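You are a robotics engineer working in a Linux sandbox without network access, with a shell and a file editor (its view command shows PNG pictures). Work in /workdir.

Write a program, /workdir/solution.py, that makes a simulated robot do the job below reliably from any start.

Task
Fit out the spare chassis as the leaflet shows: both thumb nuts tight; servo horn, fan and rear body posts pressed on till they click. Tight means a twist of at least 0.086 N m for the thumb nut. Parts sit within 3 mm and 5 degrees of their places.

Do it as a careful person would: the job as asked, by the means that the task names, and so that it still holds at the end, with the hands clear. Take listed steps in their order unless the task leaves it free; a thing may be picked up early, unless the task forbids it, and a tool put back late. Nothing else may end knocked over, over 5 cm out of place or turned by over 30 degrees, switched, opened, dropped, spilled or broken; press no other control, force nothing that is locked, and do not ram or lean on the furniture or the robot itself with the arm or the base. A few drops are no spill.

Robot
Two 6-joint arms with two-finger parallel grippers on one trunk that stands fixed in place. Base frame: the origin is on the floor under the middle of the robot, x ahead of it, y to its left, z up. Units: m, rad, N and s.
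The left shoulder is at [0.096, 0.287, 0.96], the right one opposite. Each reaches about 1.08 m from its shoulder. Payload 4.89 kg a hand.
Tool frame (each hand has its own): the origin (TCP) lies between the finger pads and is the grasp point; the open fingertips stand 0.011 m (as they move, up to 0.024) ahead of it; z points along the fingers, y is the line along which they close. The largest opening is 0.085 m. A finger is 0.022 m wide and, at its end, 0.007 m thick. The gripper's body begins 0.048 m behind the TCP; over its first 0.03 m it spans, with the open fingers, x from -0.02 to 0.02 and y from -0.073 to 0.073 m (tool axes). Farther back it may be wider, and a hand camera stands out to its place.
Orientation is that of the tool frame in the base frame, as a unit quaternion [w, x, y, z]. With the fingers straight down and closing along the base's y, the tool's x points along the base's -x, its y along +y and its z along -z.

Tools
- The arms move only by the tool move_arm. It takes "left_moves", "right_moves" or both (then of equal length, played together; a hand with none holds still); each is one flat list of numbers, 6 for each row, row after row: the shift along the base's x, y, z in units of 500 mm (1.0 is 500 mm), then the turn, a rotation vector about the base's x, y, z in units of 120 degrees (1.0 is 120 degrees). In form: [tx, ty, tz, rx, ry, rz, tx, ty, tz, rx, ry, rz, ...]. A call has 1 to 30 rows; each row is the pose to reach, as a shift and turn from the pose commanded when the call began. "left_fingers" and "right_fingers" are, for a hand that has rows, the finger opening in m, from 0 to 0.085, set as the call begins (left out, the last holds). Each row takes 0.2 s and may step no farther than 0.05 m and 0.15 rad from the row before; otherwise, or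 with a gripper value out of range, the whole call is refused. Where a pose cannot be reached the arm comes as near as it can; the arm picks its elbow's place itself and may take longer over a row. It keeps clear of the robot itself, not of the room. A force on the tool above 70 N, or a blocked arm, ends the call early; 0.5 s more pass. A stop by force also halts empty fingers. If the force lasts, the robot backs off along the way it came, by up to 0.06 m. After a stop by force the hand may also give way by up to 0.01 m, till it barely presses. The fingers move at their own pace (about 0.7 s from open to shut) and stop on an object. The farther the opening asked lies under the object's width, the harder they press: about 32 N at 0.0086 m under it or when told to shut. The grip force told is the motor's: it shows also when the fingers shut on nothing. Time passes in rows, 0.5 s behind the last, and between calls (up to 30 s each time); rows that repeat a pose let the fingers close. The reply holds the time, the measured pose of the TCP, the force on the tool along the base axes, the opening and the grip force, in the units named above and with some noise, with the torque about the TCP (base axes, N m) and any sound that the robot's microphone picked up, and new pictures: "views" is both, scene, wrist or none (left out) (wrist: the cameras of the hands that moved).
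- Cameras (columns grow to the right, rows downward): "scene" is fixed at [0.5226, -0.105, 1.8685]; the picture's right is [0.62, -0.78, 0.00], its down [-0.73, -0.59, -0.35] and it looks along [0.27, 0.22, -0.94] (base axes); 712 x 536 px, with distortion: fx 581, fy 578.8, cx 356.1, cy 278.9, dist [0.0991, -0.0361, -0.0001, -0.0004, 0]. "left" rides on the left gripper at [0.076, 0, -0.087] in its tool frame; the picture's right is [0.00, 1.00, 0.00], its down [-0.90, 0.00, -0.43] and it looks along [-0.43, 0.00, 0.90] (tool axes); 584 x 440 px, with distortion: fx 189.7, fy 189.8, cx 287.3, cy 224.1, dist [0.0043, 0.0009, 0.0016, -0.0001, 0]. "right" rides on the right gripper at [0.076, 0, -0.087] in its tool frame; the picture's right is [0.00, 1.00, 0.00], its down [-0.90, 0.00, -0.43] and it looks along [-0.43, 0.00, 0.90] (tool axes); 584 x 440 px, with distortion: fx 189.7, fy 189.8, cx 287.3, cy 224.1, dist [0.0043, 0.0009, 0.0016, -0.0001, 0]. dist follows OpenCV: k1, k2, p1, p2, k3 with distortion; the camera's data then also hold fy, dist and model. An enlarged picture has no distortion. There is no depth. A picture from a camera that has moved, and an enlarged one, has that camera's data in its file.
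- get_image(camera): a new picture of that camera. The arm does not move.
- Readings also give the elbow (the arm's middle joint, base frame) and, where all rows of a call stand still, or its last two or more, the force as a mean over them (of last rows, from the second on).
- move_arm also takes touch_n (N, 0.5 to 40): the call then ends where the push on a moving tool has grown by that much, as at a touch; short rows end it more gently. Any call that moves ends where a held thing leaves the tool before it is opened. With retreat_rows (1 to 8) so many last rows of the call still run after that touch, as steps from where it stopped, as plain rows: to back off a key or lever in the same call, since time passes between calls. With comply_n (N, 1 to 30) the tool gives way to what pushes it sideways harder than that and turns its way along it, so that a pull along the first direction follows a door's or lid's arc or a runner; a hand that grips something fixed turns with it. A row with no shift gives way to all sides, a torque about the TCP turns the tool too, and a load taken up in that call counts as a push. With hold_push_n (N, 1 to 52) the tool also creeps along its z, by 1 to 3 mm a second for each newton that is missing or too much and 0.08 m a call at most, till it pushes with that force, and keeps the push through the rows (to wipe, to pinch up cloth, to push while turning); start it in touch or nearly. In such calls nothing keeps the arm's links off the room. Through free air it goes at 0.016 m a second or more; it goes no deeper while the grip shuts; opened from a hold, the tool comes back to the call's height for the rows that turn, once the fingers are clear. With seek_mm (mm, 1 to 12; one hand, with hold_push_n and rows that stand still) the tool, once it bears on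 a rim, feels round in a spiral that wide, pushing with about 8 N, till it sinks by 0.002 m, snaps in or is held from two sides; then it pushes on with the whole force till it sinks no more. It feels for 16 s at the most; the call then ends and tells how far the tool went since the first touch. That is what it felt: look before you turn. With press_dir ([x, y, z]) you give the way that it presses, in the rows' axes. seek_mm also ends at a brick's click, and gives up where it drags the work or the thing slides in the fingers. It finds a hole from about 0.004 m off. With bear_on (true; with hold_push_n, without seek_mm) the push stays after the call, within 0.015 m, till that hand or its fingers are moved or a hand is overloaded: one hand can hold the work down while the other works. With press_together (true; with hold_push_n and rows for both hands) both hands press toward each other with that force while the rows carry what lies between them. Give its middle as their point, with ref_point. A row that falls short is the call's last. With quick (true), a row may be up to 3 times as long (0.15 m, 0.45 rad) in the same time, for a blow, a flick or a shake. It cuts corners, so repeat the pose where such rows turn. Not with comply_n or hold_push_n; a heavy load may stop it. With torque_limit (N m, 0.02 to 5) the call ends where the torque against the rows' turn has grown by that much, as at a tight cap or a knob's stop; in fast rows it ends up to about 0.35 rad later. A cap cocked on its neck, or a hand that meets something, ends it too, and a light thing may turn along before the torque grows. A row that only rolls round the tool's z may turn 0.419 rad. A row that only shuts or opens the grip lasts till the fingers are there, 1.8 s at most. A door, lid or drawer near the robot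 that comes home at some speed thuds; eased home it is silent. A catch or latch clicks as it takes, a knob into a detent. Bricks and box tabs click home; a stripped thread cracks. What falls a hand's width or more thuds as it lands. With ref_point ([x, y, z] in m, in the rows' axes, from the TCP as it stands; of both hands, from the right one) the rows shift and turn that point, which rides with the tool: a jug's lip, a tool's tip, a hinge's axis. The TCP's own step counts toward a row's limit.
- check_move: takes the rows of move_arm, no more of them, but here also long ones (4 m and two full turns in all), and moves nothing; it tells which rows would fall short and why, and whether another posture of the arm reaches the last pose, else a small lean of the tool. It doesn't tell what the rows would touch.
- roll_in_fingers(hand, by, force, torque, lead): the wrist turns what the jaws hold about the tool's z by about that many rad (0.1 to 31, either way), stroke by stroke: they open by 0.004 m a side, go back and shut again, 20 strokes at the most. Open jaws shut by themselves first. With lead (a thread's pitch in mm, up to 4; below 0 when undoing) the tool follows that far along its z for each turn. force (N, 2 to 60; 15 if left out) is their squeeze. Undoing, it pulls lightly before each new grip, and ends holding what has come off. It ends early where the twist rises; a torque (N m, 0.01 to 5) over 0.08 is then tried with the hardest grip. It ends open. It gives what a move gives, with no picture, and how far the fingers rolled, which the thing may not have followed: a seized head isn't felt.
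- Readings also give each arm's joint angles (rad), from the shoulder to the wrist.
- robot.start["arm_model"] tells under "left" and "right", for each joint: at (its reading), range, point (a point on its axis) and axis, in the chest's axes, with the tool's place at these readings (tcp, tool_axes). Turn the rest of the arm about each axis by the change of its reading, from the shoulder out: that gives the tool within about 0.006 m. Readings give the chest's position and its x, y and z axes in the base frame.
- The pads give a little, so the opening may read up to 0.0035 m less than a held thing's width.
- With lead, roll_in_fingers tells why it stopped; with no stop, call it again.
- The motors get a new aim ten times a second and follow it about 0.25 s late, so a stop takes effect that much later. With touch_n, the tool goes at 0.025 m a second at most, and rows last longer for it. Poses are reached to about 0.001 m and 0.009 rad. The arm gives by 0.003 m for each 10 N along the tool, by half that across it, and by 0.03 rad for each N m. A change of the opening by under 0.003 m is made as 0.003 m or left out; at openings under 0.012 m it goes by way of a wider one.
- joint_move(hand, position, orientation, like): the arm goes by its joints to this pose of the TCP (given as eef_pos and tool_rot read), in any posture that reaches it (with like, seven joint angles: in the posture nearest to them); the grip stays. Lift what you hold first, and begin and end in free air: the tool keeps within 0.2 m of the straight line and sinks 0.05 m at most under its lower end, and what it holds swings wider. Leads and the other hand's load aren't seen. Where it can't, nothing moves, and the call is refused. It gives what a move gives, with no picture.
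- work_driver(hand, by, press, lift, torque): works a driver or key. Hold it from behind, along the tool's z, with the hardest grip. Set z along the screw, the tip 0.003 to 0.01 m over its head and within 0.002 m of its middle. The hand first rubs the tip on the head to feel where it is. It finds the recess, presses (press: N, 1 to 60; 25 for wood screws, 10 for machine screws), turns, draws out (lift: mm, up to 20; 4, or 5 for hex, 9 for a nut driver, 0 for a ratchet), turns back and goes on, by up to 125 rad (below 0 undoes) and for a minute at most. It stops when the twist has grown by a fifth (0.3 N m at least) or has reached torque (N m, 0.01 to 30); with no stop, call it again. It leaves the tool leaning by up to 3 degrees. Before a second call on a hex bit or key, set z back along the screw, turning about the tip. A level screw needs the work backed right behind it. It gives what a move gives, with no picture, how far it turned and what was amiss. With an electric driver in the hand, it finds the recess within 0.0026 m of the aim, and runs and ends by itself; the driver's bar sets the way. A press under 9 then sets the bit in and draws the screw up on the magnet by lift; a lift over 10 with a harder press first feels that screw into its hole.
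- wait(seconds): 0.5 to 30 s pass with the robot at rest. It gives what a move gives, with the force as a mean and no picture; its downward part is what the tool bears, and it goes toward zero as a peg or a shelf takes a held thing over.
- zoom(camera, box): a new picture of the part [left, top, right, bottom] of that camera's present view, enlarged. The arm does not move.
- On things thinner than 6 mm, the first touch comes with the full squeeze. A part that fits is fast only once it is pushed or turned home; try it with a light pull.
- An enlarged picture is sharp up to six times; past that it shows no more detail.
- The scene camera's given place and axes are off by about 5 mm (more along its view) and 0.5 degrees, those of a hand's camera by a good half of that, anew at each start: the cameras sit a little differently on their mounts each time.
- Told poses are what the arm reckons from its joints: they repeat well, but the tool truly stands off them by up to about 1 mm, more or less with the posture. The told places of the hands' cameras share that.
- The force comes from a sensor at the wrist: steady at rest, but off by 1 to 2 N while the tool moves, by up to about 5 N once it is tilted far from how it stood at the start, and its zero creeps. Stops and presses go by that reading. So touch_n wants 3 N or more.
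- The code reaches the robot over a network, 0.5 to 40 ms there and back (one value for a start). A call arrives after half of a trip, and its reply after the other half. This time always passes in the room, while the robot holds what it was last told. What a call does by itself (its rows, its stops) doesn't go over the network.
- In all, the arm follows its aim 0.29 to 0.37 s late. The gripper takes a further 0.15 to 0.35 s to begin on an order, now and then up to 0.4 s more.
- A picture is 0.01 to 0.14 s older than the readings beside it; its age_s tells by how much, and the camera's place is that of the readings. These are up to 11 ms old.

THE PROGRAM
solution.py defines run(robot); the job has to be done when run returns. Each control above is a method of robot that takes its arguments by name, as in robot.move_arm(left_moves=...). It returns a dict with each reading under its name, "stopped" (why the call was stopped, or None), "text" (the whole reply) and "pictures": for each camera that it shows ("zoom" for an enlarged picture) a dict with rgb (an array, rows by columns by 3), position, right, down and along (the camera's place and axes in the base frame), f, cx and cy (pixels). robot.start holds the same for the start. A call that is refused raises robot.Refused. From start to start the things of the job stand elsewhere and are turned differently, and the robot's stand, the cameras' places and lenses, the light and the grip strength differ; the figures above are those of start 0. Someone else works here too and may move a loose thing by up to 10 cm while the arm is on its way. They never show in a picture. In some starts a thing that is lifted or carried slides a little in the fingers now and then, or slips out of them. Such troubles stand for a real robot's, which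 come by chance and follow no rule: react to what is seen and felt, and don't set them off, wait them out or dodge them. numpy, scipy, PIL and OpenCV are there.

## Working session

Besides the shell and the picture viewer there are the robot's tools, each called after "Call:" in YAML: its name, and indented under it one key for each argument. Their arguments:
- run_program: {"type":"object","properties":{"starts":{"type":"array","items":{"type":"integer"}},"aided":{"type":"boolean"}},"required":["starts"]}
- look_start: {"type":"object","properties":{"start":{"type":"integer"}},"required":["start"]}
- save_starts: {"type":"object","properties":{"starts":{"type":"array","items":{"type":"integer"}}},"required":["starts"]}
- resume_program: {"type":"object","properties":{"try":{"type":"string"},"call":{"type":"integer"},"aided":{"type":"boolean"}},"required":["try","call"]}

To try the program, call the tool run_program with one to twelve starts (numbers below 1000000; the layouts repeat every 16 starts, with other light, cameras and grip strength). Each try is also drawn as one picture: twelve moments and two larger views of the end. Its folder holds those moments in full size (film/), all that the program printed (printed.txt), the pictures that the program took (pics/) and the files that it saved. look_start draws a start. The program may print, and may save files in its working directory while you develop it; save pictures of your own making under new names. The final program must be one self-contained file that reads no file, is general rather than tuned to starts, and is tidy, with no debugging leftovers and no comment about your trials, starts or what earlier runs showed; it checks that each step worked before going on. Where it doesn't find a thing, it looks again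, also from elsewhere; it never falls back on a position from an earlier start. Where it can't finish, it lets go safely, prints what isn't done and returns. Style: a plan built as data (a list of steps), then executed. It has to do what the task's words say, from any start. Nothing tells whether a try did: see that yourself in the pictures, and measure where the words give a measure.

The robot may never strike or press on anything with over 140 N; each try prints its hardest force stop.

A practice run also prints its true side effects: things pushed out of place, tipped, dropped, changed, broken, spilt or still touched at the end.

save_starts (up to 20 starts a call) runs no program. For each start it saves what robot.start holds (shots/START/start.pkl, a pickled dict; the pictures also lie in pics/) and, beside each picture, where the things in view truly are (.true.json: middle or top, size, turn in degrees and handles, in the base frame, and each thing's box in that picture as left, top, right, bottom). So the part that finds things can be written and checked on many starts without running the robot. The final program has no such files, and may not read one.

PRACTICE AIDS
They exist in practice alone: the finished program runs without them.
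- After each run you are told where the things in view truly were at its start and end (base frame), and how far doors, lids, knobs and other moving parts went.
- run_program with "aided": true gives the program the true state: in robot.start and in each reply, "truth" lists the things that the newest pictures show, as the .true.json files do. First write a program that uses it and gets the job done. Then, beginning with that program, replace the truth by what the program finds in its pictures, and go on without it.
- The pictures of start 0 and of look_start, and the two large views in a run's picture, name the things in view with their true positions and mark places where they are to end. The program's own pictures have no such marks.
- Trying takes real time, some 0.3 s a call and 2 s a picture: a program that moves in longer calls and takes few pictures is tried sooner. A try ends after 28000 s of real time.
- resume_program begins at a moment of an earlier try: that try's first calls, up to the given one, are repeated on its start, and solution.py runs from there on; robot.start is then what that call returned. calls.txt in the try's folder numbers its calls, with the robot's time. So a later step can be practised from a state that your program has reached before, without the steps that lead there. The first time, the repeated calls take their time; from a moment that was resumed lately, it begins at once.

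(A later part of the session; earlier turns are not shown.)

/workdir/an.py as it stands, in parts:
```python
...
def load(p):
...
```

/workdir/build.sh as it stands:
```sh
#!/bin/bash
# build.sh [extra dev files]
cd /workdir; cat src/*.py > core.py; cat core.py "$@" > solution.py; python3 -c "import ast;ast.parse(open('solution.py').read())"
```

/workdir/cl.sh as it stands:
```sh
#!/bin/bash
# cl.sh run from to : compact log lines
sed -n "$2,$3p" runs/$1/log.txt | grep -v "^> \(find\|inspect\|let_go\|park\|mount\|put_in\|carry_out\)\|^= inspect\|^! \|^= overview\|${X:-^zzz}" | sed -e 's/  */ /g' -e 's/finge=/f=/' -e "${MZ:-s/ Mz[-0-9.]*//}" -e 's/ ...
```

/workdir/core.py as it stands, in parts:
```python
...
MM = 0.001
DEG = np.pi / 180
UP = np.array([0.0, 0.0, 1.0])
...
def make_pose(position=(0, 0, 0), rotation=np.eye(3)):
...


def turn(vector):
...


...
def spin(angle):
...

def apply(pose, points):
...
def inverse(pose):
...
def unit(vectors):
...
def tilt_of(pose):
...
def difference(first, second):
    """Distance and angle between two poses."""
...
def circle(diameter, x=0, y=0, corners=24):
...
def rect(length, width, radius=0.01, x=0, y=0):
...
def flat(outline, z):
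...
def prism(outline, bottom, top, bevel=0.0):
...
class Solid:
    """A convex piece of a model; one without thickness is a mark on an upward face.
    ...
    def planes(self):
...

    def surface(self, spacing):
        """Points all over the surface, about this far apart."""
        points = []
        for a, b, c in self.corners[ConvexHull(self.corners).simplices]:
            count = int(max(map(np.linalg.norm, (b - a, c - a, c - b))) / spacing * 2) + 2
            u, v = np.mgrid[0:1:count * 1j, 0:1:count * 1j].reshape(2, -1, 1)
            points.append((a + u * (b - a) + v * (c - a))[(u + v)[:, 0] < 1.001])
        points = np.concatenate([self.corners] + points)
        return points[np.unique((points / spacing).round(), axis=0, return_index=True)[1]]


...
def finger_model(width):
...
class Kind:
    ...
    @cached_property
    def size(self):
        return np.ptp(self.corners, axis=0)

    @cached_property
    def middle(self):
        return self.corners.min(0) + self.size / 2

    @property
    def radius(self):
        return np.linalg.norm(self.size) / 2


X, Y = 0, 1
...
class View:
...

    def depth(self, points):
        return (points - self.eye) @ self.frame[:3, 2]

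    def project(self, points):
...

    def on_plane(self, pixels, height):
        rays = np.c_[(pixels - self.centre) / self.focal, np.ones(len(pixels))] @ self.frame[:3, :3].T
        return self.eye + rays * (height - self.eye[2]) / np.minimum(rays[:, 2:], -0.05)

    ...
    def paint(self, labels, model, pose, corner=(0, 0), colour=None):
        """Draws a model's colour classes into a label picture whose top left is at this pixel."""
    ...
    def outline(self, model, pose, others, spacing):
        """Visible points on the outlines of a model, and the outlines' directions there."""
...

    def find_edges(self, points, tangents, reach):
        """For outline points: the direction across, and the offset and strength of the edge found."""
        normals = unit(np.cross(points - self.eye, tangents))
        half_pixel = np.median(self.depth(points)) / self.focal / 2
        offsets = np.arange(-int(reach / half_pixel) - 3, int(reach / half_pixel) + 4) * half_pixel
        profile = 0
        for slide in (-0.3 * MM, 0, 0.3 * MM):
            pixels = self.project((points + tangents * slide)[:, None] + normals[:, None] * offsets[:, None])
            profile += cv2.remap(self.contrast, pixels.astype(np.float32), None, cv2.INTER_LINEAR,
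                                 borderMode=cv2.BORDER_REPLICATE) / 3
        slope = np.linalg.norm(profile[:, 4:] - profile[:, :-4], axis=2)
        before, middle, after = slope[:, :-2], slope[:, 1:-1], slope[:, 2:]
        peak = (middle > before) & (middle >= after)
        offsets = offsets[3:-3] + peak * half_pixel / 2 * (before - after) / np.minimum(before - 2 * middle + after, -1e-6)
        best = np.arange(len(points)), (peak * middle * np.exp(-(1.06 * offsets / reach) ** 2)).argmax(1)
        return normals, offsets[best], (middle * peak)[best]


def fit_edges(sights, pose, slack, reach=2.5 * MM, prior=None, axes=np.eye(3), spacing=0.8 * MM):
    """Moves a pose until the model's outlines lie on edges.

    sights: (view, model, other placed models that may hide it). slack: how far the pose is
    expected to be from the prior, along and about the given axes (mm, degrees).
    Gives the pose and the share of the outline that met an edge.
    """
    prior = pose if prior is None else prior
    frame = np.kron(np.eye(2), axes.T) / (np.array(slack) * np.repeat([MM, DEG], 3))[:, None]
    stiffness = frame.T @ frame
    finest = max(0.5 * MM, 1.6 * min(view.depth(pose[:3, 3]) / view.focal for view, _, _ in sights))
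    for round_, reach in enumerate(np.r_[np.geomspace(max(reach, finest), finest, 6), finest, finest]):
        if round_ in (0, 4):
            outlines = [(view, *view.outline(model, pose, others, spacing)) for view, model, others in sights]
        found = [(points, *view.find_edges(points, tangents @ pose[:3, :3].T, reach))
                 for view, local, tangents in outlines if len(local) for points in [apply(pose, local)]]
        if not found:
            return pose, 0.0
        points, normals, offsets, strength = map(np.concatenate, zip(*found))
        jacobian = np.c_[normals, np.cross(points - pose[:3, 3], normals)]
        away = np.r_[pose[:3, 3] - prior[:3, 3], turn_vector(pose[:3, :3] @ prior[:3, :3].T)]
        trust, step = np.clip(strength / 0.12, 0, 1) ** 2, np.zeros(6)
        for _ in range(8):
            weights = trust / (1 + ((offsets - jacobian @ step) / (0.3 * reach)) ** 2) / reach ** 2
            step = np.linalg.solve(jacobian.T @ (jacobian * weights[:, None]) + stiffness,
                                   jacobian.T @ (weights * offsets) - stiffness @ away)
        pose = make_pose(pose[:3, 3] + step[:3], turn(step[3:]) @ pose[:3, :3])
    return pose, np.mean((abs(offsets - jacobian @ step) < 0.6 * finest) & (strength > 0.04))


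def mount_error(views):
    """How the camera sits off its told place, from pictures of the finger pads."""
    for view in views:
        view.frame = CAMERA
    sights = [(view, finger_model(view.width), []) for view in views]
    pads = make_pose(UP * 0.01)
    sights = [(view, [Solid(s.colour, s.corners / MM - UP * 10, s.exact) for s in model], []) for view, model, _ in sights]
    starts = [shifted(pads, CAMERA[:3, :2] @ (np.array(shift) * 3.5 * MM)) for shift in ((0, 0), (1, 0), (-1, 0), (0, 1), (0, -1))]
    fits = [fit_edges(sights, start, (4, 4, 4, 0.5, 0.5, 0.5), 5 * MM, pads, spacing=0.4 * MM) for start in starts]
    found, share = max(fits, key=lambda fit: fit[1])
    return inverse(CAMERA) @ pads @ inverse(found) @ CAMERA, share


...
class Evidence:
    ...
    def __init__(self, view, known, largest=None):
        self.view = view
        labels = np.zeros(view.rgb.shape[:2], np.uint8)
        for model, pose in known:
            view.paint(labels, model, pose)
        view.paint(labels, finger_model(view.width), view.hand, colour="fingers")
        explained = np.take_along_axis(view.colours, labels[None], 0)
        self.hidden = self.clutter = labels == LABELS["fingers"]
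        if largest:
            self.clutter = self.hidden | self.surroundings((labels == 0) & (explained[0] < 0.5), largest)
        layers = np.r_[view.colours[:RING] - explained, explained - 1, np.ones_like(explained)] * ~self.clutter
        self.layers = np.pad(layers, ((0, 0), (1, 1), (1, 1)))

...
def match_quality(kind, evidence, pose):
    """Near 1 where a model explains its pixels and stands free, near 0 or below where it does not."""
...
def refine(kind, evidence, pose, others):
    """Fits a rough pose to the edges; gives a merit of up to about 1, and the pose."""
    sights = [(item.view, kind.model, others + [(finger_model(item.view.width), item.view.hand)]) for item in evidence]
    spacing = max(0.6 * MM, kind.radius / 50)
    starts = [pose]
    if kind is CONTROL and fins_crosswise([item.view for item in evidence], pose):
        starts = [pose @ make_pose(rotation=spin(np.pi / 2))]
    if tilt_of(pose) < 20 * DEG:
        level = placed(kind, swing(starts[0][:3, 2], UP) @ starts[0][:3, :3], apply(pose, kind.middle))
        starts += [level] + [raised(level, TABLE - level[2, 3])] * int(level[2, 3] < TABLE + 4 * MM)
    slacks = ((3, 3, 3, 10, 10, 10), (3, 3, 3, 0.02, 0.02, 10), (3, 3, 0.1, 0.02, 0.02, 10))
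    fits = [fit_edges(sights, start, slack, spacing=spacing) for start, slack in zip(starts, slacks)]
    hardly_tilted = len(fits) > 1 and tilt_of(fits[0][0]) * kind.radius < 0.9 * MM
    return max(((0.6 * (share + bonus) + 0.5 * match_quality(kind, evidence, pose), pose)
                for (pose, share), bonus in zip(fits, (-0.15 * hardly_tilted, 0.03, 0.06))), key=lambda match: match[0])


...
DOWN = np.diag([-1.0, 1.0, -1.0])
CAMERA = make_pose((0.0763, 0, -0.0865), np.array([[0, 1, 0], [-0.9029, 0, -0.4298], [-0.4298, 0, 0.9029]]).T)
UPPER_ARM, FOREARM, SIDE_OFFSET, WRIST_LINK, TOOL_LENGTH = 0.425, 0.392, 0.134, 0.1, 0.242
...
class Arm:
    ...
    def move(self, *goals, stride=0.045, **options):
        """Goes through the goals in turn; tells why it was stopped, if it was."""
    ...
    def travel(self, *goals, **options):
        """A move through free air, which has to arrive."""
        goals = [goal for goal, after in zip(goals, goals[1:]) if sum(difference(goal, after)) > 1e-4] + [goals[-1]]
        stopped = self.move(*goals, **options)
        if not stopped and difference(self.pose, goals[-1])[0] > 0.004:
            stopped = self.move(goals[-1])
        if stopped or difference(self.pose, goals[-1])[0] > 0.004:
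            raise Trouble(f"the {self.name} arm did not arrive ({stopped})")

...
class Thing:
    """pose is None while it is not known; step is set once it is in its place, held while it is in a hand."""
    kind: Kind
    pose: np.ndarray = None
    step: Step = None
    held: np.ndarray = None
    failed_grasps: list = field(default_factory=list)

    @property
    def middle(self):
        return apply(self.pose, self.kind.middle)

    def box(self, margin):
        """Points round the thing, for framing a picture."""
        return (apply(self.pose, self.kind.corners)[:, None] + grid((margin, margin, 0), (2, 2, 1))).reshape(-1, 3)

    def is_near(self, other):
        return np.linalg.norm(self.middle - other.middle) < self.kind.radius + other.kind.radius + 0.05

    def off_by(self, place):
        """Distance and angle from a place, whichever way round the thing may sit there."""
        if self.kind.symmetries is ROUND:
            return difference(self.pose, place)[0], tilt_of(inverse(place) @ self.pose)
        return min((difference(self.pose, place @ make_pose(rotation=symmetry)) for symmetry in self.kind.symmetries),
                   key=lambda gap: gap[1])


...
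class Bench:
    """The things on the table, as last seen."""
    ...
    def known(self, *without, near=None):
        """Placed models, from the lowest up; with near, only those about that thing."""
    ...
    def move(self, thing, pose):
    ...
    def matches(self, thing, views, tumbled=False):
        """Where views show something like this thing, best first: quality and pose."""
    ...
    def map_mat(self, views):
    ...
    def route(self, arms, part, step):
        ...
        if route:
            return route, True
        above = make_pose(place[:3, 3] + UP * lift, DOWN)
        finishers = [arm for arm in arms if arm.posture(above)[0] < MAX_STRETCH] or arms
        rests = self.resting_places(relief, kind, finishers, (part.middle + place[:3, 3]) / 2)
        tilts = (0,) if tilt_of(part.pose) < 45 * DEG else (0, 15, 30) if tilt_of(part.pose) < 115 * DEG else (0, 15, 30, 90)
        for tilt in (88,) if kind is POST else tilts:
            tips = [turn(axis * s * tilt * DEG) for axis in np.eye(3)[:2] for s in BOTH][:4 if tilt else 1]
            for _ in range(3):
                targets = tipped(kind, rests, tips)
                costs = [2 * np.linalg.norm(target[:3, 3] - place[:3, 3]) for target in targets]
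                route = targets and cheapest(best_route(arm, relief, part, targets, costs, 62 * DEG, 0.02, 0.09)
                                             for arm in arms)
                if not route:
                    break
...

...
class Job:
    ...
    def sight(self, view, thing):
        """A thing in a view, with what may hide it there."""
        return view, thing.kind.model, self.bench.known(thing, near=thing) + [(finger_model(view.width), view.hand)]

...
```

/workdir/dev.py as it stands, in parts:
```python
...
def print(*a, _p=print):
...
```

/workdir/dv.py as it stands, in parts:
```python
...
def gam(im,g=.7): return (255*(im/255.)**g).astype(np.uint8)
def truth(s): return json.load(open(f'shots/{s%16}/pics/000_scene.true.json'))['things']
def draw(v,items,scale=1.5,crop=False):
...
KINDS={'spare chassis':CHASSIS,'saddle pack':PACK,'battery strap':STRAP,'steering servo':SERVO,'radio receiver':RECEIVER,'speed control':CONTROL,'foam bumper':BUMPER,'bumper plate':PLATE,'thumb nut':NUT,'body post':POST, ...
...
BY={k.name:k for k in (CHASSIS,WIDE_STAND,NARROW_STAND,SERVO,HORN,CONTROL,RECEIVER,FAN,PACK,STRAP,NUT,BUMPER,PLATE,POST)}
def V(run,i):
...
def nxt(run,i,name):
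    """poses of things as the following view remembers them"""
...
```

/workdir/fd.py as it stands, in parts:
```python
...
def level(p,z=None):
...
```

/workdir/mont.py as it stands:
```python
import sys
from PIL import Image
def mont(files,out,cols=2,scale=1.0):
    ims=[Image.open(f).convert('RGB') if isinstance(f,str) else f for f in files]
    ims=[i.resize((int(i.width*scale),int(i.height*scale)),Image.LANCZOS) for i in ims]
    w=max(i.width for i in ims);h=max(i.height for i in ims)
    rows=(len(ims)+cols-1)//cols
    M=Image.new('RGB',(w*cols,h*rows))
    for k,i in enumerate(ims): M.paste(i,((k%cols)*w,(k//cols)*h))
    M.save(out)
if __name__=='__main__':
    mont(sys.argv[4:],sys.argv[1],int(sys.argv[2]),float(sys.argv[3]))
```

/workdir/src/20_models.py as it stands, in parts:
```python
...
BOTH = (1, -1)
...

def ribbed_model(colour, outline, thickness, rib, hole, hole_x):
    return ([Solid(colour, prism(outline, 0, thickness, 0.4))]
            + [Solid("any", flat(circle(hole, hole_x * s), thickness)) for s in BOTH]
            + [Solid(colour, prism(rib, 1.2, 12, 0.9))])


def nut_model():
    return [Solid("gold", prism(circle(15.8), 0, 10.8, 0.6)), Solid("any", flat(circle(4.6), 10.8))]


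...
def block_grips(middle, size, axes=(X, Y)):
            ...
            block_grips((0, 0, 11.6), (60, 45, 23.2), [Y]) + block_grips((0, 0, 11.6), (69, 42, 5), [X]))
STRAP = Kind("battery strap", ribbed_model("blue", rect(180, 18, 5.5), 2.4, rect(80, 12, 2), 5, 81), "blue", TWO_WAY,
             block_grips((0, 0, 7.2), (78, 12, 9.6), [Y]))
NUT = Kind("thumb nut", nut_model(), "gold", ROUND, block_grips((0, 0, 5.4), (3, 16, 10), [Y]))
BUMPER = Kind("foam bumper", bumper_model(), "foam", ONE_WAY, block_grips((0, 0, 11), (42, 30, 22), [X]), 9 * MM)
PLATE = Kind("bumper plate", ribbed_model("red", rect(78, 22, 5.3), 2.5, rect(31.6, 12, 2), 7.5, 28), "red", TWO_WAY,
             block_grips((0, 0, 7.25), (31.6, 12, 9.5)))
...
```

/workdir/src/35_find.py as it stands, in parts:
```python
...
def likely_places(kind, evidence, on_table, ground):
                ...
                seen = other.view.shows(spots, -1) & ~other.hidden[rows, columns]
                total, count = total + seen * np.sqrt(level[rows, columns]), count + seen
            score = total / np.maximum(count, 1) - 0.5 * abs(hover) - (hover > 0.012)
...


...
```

View /workdir/v/a.png

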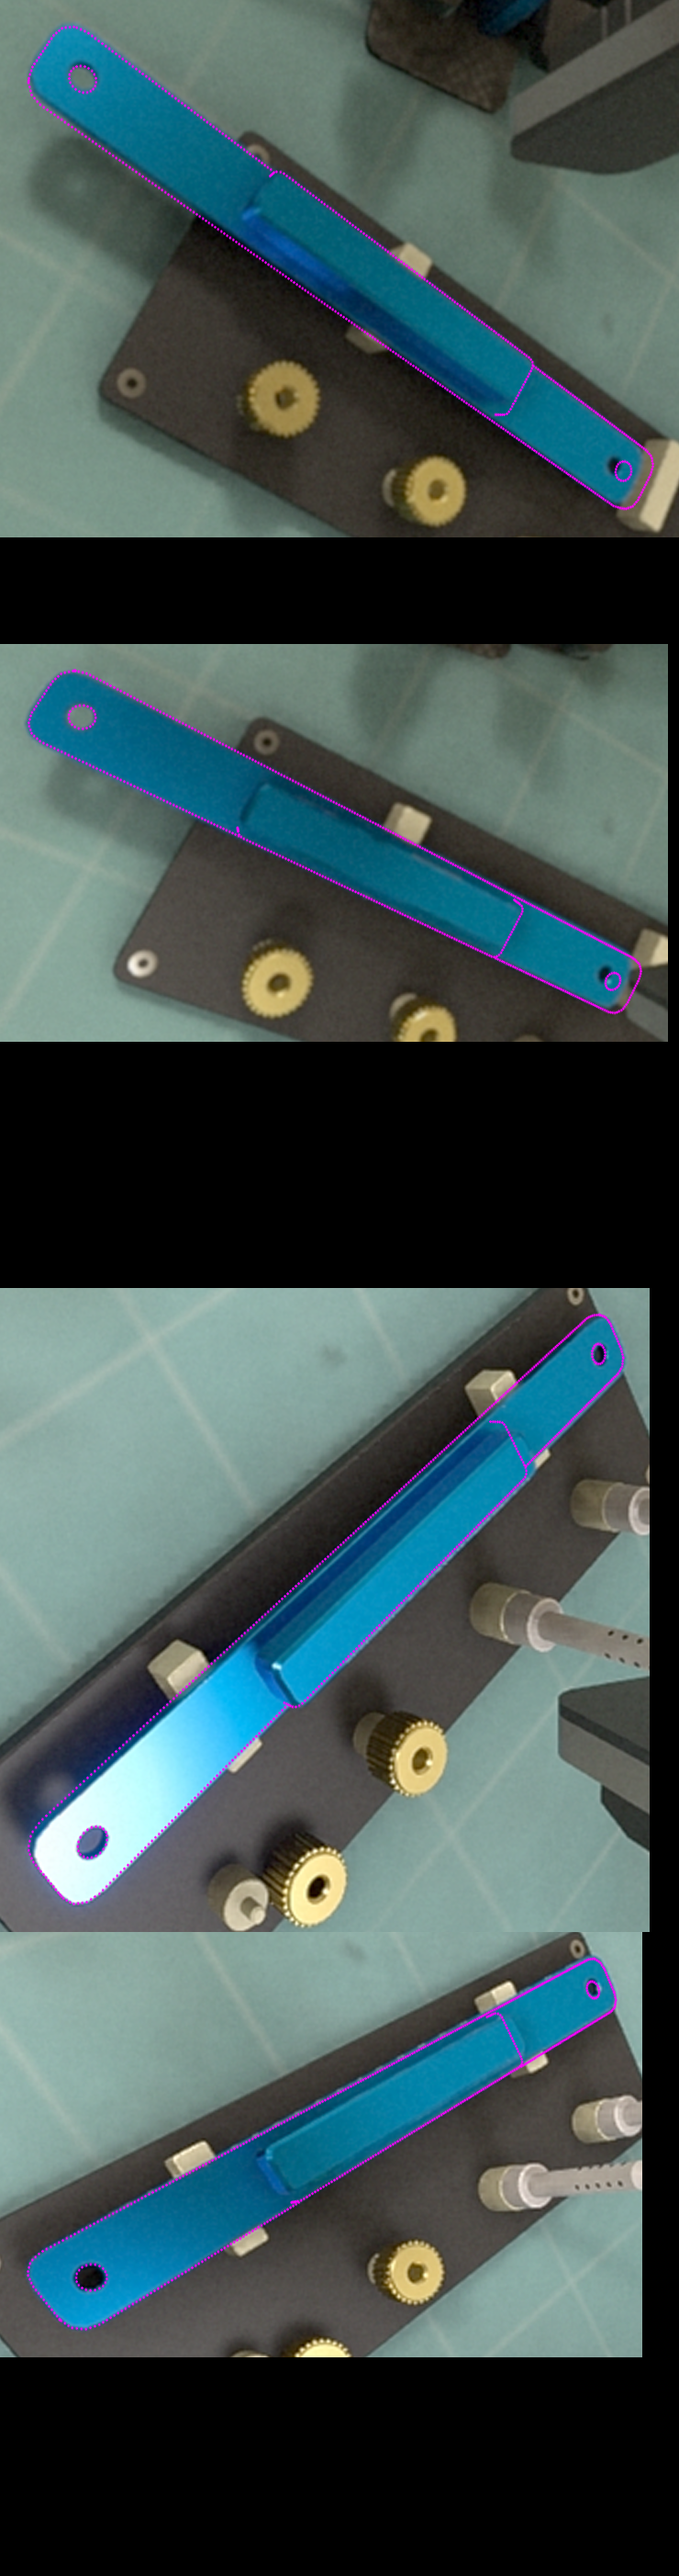

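```bash
cd /workdir && cp -r src old/src_2 && python3 - <<'E'
import re
def sub(f,a,b,n=1):
    s=open(f).read(); assert s.count(a)>=1,(f,a); open(f,'w').write(s.replace(a,b) if n==0 else s.replace(a,b,n))
M,W,F='src/20_models.py','src/30_view.py','src/35_find.py'
sub(M,'''    return [Solid("gold", prism(circle(15.8), 0, 10.8, 0.6)), Solid("any", flat(circle(4.6), 10.8))]''',
'''    return [Solid("gold", np.r_[prism(circle(14.6), 0, 11, 0.5), prism(circle(15.9), 1.3, 9.8)]),
            Solid("any", flat(circle(5.9), 11))]''')
sub(M,'''block_grips((0, 0, 5.4), (3, 16, 10), [Y])''','''block_grips((0, 0, 5.5), (3, 16, 10), [Y])''')
sub(M,'''def ribbed_model(colour, outline, thickness, rib, hole, hole_x):
    return ([Solid(colour, prism(outline, 0, thickness, 0.4))]
            + [Solid("any", flat(circle(hole, hole_x * s), thickness)) for s in BOTH]
            + [Solid(colour, prism(rib, 1.2, 12, 0.9))])''','''def ribbed_model(colour, outline, thickness, rib, hole, hole_x):
    return ([Solid(colour, prism(outline, 0, thickness, 0.4))]
            + [Solid("any", flat(circle(hole, hole_x * s), thickness)) for s in BOTH]
            + [Solid(colour, prism(rect(rib, 12, 2), 1.2, 12, 0.9)), Solid(colour, flat(rect(rib - 1, 11, 1.5), 12))])''')
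sub(M,'2.4, rect(80, 12, 2), 5, 81)','2.4, 80, 5, 81)')
sub(M,'2.5, rect(31.6, 12, 2), 7.5, 28)','2.5, 31.6, 7.5, 28)')
sub(F,'np.sqrt(level[rows, columns])','np.sqrt(abs(level[rows, columns]))')
E
cat > t9.py <<'E'
# offline survey on saved views
from dv import *
import time
run=sys.argv[1];vs=[V(run,i) for i in (2,5,6)];b=Bench();b.map_mat(vs);T=vs[0].truth and sum([v.truth for v in vs],[]) or truth(int(run.split('start')[1]))
for t in b.things:
    t0=time.time();m=b.matches(t,vs);t.pose=m[0][1] if m else None
    c=[x['centre'] for x in truth(int(run.split('start')[1])) if KINDS[x['name']] is t.kind]
    print(t.kind.name.split()[-1],'%.2f/%.0f'%(m[0][0],min([np.linalg.norm(t.middle-x) for x in c],default=0)*1000) if m else 'NONE',end='; ')
print()
E
./build.sh; export OMP_NUM_THREADS=1; (python3 t9.py 025_start16 &  python3 t9.py 025_start2; wait)
```

```text
chassis 0.76/2; stand 0.50/0; stand 0.86/0; bumper 0.78/2; pack 0.49/2; pack 0.40/1; strap 0.43/2; plate 0.57/2; servo 0.61/1; control 0.65/2; receiver 0.85/1; fan 0.24/6; horn 0.62/5; post 0.62/4; post 0.52/3; nut 0.33/4; nut 0.25/4; 
chassis 0.82/0; stand 0.38/0; stand 0.84/0; bumper 0.88/1; pack 0.54/1; pack 0.51/2; strap 0.44/7; plate 0.57/0; servo 0.75/1; control 0.60/1; receiver 0.83/2; fan 0.28/1; horn 0.66/5; post 0.61/1; post 0.60/3; nut 0.40/1; nut 0.35/7; 
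```

```bash
cd /workdir && cat > bv.py <<'E'
# bv.py cols name run:idx ... : a thing (as next view remembers it), cropped and enlarged
from dv import *
I=[]
for a in sys.argv[3:]:
    run,i=a.split(':');v=V(run,int(i));it=nxt(run,int(i),sys.argv[2])[:1];k=[k for k in BY.values() if k.model is it[0][0]][0]
    q=v.project(apply(it[0][1],k.corners));s=440/np.ptp(q,axis=0).max();im=draw(v,it,s)
    lo=(q.min(0)*s-35).astype(int);I.append(im.crop((*lo,*(q.max(0)*s+35).astype(int))))
mont(I,'v/a.png',int(sys.argv[1]))
E
grep -A1 "> confirm speed" runs/025_start*/log.txt | grep view; python3 bv.py 3 control 025_start16:78 025_start16:88 025_start16:89 025_start2:51 025_start2:61 025_start2:62
```

```text
(no output)
```

View /workdir/v/a.png

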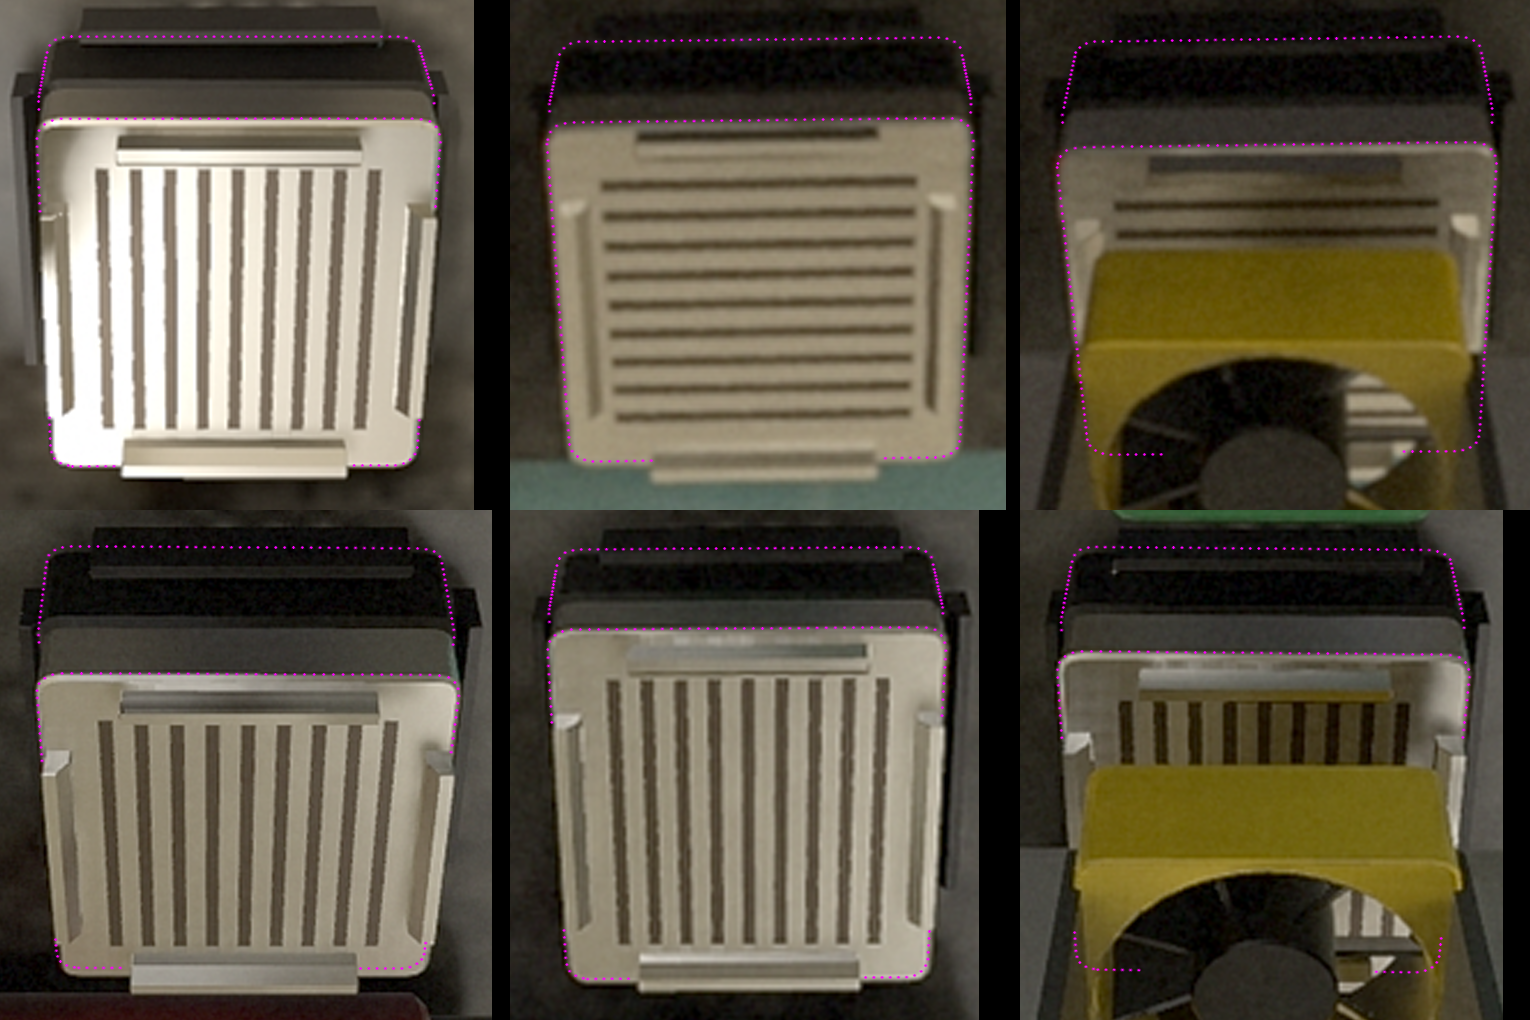

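```bash
cd /workdir && ./cl.sh 025_start2 330 357 | sed "s/{'heard.*//"; python3 - <<'E'
from dv import *
for i in (51,52,57,61,63):
    v=V('025_start2',i);print(i,[(t['centre'],t['yaw'],t['tilt'],t['foot_top_z']) for t in v.truth if 'control' in t['name'] or 'chassis' in t['name']])
E
```

```text
 #211 502s m4 -> [957.9 -79.2 785.6] L15 F[ 0.4 -0.3 -0.5] w36.1 g39 
> line_up right control control [0. 0. 0.] T0.0 y0.0 0.0816
 #212 506s m17 -> [660.4 197.4 856.1] L15 F[ 0.3 -0.8 -0.3] w36.1 g39 
 view 48 zoom 2.7
 held control 0.95/0.96 d[-0.15 0.05 0. ] r[0.01 0.56 0.08]
 ~chassis 0.79 d[-0.82 0.93 0.11] r[ 0.08 -0.06 -0.09] -> [704. 180.4 740.4] T0.1 y90.6
 #215 509s m2 -> [658.9 197.6 784.6] L16 F[-0.2 -1.3 -0.1] w36.1 g40 
 view 49 zoom 2.8
 held control 0.70/0.86 d[-0.61 -0.01 0.68] r[ 0.01 -1.58 0.06]
 ~chassis 0.62 d[ 0.11 1.03 -0.51] r[-0.08 0.03 -0.24] -> [704.1 181.4 739.9] T0.0 y90.4
 #218 511s m1 -> [659.5 199.2 784.9] L14 F[ 0.2 -1.6 -0.3] w36.1 g40 
 view 50 zoom 2.9
 held control 0.89/0.89 d[ 0.01 0.01 -0.01] r[-0.01 0.06 0.07]
 ~chassis 0.64 d[-0.18 -0.21 0.13] r[-0. 0. 0.04] -> [703.9 181.2 740.1] T0.0 y90.4
 #221 514s m1 -> [659.1 199.3 785. ] L14 F[ 0.2 -1.5 0.1] w36.1 g39 
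> seat right control control False
 left 10.9
 #222 516s m5 touch=4.0 -> [658.7 199.2 774.3] L14 F[-0.5 -0.7 1.7] w36.1 g39 TOUCH 
 left 0.2
= seat right control control False -> True 
 #223 517s m2 f=0.04 -> [658.7 199.2 774.2] L14 F[ 0. -0.9 0.6] w40.0 g0 
 #224 518s m3 -> [659. 199.2 809.2] L14 F[ 0.2 -1.4 0.3] w40.0 g0 
> confirm control control 0
 view 51 zoom 3.9
 ~chassis 0.79 d[-0.27 0.08 -0.29] r[-0.01 -0.01 0.11] -> [703.6 181.3 739.8] T0.0 y90.5
 fit confirm control 0.73 d[ 1.15 -1.09 -0.01] r[ 0.07 0.03 -0.3 ] -> [659.3 212.2 742.7] T1.2 y90.1
STATE 3 call 226
51 [([0.705, 0.164, 0.776], 91.0, 0, [0.74, 0.812]), ([0.66, 0.212, 0.753], 90.0, 0, [0.743, 0.764])]
52 [([0.705, 0.164, 0.776], 91.0, 0, [0.74, 0.812]), ([0.66, 0.212, 0.753], 90.0, 0, [0.743, 0.764])]
57 [([0.705, 0.164, 0.776], 91.0, 0, [0.74, 0.812]), ([0.66, 0.212, 0.753], 90.0, 0, [0.743, 0.764])]
61 [([0.705, 0.164, 0.776], 91.0, 0, [0.74, 0.812]), ([0.66, 0.212, 0.753], 90.0, 0, [0.743, 0.764])]
63 [([0.705, 0.164, 0.776], 91.0, 0, [0.74, 0.812]), ([0.66, 0.213, 0.753], 91.0, 0, [0.743, 0.764])]
```

```bash
cd /workdir && python3 - <<'E'
from dv import *
for run in ('025_start2','025_start16'):
  last={}
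  for f in sorted(glob.glob(f'runs/{run}/views/*.pkl')):
    d=pickle.load(open(f,'rb'))
    for t in d['truth'] or []:
        if t['name'] in('spare chassis',):
            k=(np.array(t['centre']),t['yaw'])
            if t['name'] in last and (np.linalg.norm(k[0]-last[t['name']][0])>.0015 or abs(k[1]-last[t['name']][1])>1): print(run,d['index'],d['call'],t['name'],k)
            last[t['name']]=k
E
./cl.sh 025_start2 545 600 | sed "s/{'heard.*//"
```

```text
025_start2 75 340 spare chassis (array([0.706, 0.2  , 0.776]), 90.0)
025_start2 106 504 spare chassis (array([0.706, 0.196, 0.776]), 90.0)
025_start16 33 135 spare chassis (array([0.71 , 0.207, 0.776]), -75.0)
> recover fan
 #338 720s m6 f=0.085 -> [665.6 162.5 883.7] F[ 0.4 -0.2 -0.3] w85.1 g0 
 view 75 zoom 4.9
 #341 723s m4 f=0.085 -> [665.9 71.7 882.9] F[-0.1 0.4 -0.4] w85.1 g0 
 view 76 zoom 4.2
 ~chassis 0.33 d[ 2.42 0.27 -0.03] r[ 0.01 0. -0.92] -> [707. 181.2 739.9] T0.0 y89.8
= locate fan [661.3 119.3 777.6] T1.5 y0.1 0.012 -> 0.262 [662.8 99.8 756.3] T96.1 y161.5 [9s]
 #344 736s m3 f=0.085 -> [665.5 72.3 943.9] F[ 0.1 0.1 -0.7] w85.1 g0 
 view 77 zoom 1.6
 #347 738s m4 f=0.085 -> [665.5 162.1 943.4] F[0.1 0. 0.3] w85.1 g0 
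 view 78 zoom 1.7
 matches fan 0.18 [638.8 -47.4 752. ] T0.0 y75.0 [1s]
 matches fan tumbled 0.16 [758. 330.4 780.2] T93.0 y22.3 | 0.15 [761.1 334.8 770.1] T86.4 y21.3 [12s]
 #350 756s m8 f=0.085 -> [599.4 -39. 857.4] F[ 0.3 -0.2 -0.2] w85.1 g0 
 view 79 zoom 5.2
 #353 759s m3 f=0.085 -> [686.3 -61.2 858. ] F[-0.3 0. -0.3] w85.1 g0 
 view 80 zoom 3.8
 ~chassis 0.01 d[0. 0.25 0.06] r[-0. 0. -0.02] -> [704.6 181.2 740. ] T0.0 y90.7
= locate fan [638.8 -47.4 752. ] T0.0 y75.0 0.012 -> 0.735 [637.1 -41.3 758.6] T0.0 y72.3 [8s]
= route fan fan -> left c2.9 lean 0/1 w30/42/38 True 
> pick fan left c2.9 lean 0/1 w30/42/38
 #356 771s m5 f=0.0415 -> [636.8 -40.6 838. ] F[ 0.5 -0.6 0. ] w41.2 g0 
 view 81 zoom 6.0
 fit pick fan 0.97 d[-0.19 0.11 -0.04] r[-0.06 0.02 0.22] -> [636.9 -41.2 758.6] T0.1 y-17.5
 #359 773s m1 -> [636.4 -41.2 822.7] F[-0.2 -0.1 -0.4] w41.2 g0 
 #360 775s m7 touch=4 -> [636.7 -41. 787.9] F[ 0.3 -0.1 -0.6] w41.2 g0 
 #361 777s m2 f=0.0205 -> [636.8 -41. 787.9] F[-0.1 0. -0.2] w29.1 g39 
 #362 779s m4 -> [636.6 -41. 802.8] F[ 0. -0.2 -0.9] w29.1 g39 
> line_up left fan fan [0. 0. 0.] T1.3 y-90.0 0.0641
 #363 782s m8 -> [660.2 210. 853.9] L2 F[ 0.3 0. -0.7] w29.1 g39 
 view 82 zoom 3.5
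 held fan 0.93/0.96 d[-0.18 0.02 -0.05] r[-0. -0.23 0.03]
 ~chassis 0.29 d[ 1.9 -1.83 0.1 ] r[-0.01 0. 0.71] -> [706.5 179.1 740. ] T0.0 y91.5
 ~chassis 0.49 d[ 2.42 -3.37 0.24] r[-0. 0. -1.18] -> [707. 177.5 740.2] T0.0 y89.6
PRINT At the fan: the chassis is not where it was.
> recover fan
= place_aside left fan -> [820. 210. 740.6] T1.9 y0.0 
> set_down left fan [820. 210. 740.6] T1.9 y0.0 0.0391
 #366 787s m7 -> [819.1 210.1 799.6] L2 F[ 0.3 -0.1 -1.1] w29.1 g39 
 view 83 zoom 3.0
 held fan 0.92/0.95 d[ 0.07 -0. 0.08] r[-0.01 0.06 0.03]
 #369 789s m1 -> [819.2 209.7 792. ] L2 F[ 0.1 0.1 -0.7] w29.1 g39 
 #370 790s m9 touch=3 -> [819.2 209.4 788.8] L2 F[ 0.4 -0.3 0.9] w29.1 g39 TOUCH 
 #371 792s m2 f=0.0391 -> [819.2 209.4 788.8] L2 F[ 0. 0.1 -0.2] w39.2 g0 
 #372 793s m3 -> [819.1 209.7 823.7] L2 F[-0.2 0. -1.1] w38.9 g0 
```

```bash
cd /workdir && cat > ed.py <<'E'
def sub(f,a,b):
    f='src/'+[x for x in __import__('os').listdir('src') if x.startswith(str(f))][0]
    s=open(f).read(); assert s.count(a)==1,(f,s.count(a),a); open(f,'w').write(s.replace(a,b))
def between(f,a,b,new):
    f='src/'+[x for x in __import__('os').listdir('src') if x.startswith(str(f))][0]
    s=open(f).read(); assert s.count(a)==1,(f,s.count(a),a); i=s.index(a); j=s.index(b,i+1); open(f,'w').write(s[:i]+new+s[j:])
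E
python3 - <<'E'
from ed import *
sub(40,'''CAMERA = make_pose((0.0763, 0, -0.0865), np.array([[0, 1, 0], [-0.9029, 0, -0.4298], [-0.4298, 0, 0.9029]]).T)''',
 '''CAMERA = make_pose((0.0763, 0, -0.0865), turn([0, -25.456 * DEG, 0]) @ spin(90 * DEG))''')
sub(40,'''        if not stopped and difference(self.pose, goals[-1])[0] > 0.004:
            stopped = self.move(goals[-1])
''','''        for _ in range(3):
            if not stopped and difference(self.pose, goals[-1])[0] > 0.004:
                stopped = self.move(goals[-1])
''')
sub(10,'''    def surface(self, spacing):''','''    def depths(self, eye, rays, margin):
        """How far along each ray from the eye the solid begins; infinite where it is missed."""
        slopes = rays @ self.planes[:, :3].T
        crossing = (margin - self.planes[:, 3] - self.planes[:, :3] @ eye) / np.where(slopes == 0, 1e-9, slopes)
        enters, leaves = np.where(slopes < 0, crossing, 0).max(1), np.where(slopes < 0, np.inf, crossing).min(1)
        return np.where(enters < leaves, enters, np.inf)

    def surface(self, spacing):''')
sub(30,'''    def on_plane(self, pixels, height):
        rays = np.c_[(pixels - self.centre) / self.focal, np.ones(len(pixels))] @ self.frame[:3, :3].T
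        return''','''    def rays(self, pixels):
        return np.c_[(pixels - self.centre) / self.focal, np.ones(len(pixels))] @ self.frame[:3, :3].T

    def on_plane(self, pixels, height):
        rays = self.rays(pixels)
        return''')
sub(30,'''    def find_edges(self, points, tangents, reach):''','''    def sight(self, model, others=(), spacing=0.8 * MM):
        """This view, and what gives a model's outline in it; other placed models may hide that."""
        return self, lambda pose: self.outline(model, pose, list(others), spacing)

    def edges_on(self, model, pose):
        """Points on a model where this picture shows an edge, and the edges' directions there."""
        slopes = np.array([cv2.Sobel(self.contrast, -1, *order) for order in ((1, 0), (0, 1))])
        slopes = np.take_along_axis(slopes, (slopes ** 2).sum(0).argmax(2)[None, ..., None], 3)[..., 0]
        rows, columns = np.nonzero(cv2.Canny(*(slopes * 1000).astype(np.int16), 60, 120, L2gradient=True))
        rays = self.rays(np.c_[columns, rows])

        def depths(solids, where, margin):
            eye, local = apply(inverse(where), self.eye), rays @ where[:3, :3]
            return np.min([solid.depths(eye, local, margin) for solid in solids if solid.has_body], 0)

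        depth = depths(model, pose, 0.4 * MM)
        chosen = np.flatnonzero(depth < depths(finger_model(self.width), self.hand, 0.5 * MM) + 0)
        chosen = chosen[::len(chosen) // 500 + 1]
        points = self.eye + rays[chosen] * depth[chosen, None]
        tangents = unit((slopes[::-1, rows[chosen], columns[chosen]].T * [1, -1]) @ self.frame[:3, :2].T)
        normals, offsets, _ = self.find_edges(points, tangents, 0.5 * MM)
        return apply(inverse(pose), points + normals * offsets[:, None]), tangents @ pose[:3, :3]

    def find_edges(self, points, tangents, reach):''')
sub(30,'prior=None, axes=np.eye(3), spacing=0.8 * MM):','prior=None, axes=np.eye(3)):')
sub(30,'''    sights: (view, model, other placed models that may hide it). slack: how far the pose is
    expected to be from the prior, along and about the given axes (mm, degrees).''','''    slack: how far the pose is expected to be from the prior, along and about the given axes (mm, degrees).''')
sub(30,'for view, _, _ in sights))','for view, _ in sights))')
sub(30,'[(view, *view.outline(model, pose, others, spacing)) for view, model, others in sights]','[(view, *outline(pose)) for view, outline in sights]')
between(30,'    sights = [(view, finger_model(view.width), []) for view in views]','    starts = [','''    pads = make_pose(UP * 0.01)
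    sights = [view.sight([Solid(s.colour, s.corners / MM - UP * 10, s.exact) for s in finger_model(view.width)], (), 0.4 * MM)
              for view in views]
''')
sub(30,'5 * MM, pads, spacing=0.4 * MM)','5 * MM, pads)')
between(35,'    sights = [(item.view, kind.model','    starts = [pose]','''    spacing = max(0.6 * MM, kind.radius / 50)
    sights = [item.view.sight(kind.model, others + [item.view.fingers], spacing) for item in evidence]
''')
sub(35,'fit_edges(sights, start, slack, spacing=spacing)','fit_edges(sights, start, slack)')
sub(35,'''    return max(((0.6 * (share + bonus) + 0.5 * match_quality(kind, evidence, pose), pose)
                for (pose, share), bonus in zip(fits, (-0.15 * hardly_tilted, 0.03, 0.06))), key=lambda match: match[0])''',
'''    bonuses = (-0.15 * hardly_tilted - 0.08 * (tilt_of(pose) > 45 * DEG), 0.03, 0.06)
    return max(((0.6 * (share + bonus) + 0.5 * match_quality(kind, evidence, pose), pose)
                for (pose, share), bonus in zip(fits, bonuses)), key=lambda match: match[0])''')
sub(30,'''    def depth(self, points):''','''    @property
    def fingers(self):
        return finger_model(self.width), self.hand

    def depth(self, points):''')
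sub(35,'view.paint(labels, finger_model(view.width), view.hand, colour="fingers")','view.paint(labels, *view.fingers, colour="fingers")')
sub(30,'depths(finger_model(self.width), self.hand, 0.5 * MM) + 0)','depths(*self.fingers, 0.5 * MM))')
sub(60,'''    held: np.ndarray = None
''','''    held: np.ndarray = None
    edges: tuple = None
''')
sub(70,'''        return view, thing.kind.model, self.bench.known(thing, near=thing) + [(finger_model(view.width), view.hand)]''',
'''        return view.sight(thing.kind.model, self.bench.known(thing, near=thing) + [view.fingers])''')
E
./build.sh; cat > t10.py <<'E'
from dv import *
run=sys.argv[1];I=[]
for a in sys.argv[2:]:
    v=V(run,int(a));n,h=[(n,h) for n,p,h,s in v.things if h is not None][0];k=BY[n];P=v.hand@h
    p,t=v.edges_on(k.model,P);q=v.project(apply(P,p));s=480/np.ptp(q,axis=0).max()
    im=cv2.resize(gam(v.rgb),None,fx=s,fy=s,interpolation=cv2.INTER_CUBIC);q=(q+.5)*s-.5
    for u in q: cv2.circle(im,tuple((u*16).astype(int)),16,(255,0,255),-1,cv2.LINE_AA,4)
    I.append(Image.fromarray(im).crop((*(q.min(0)-20).astype(int),*(q.max(0)+20).astype(int))));print(n,len(p))
mont(I,'v/a.png',5)
E
python3 t10.py 025_start16 27 45 76 82 88 94 108 114 141 176
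```

```text
steering servo 470
servo horn 402
speed control 452
receiver 425
fan 454
battery pack 484
battery strap 448
thumb nut 371
foam bumper 470
bumper plate 417
```

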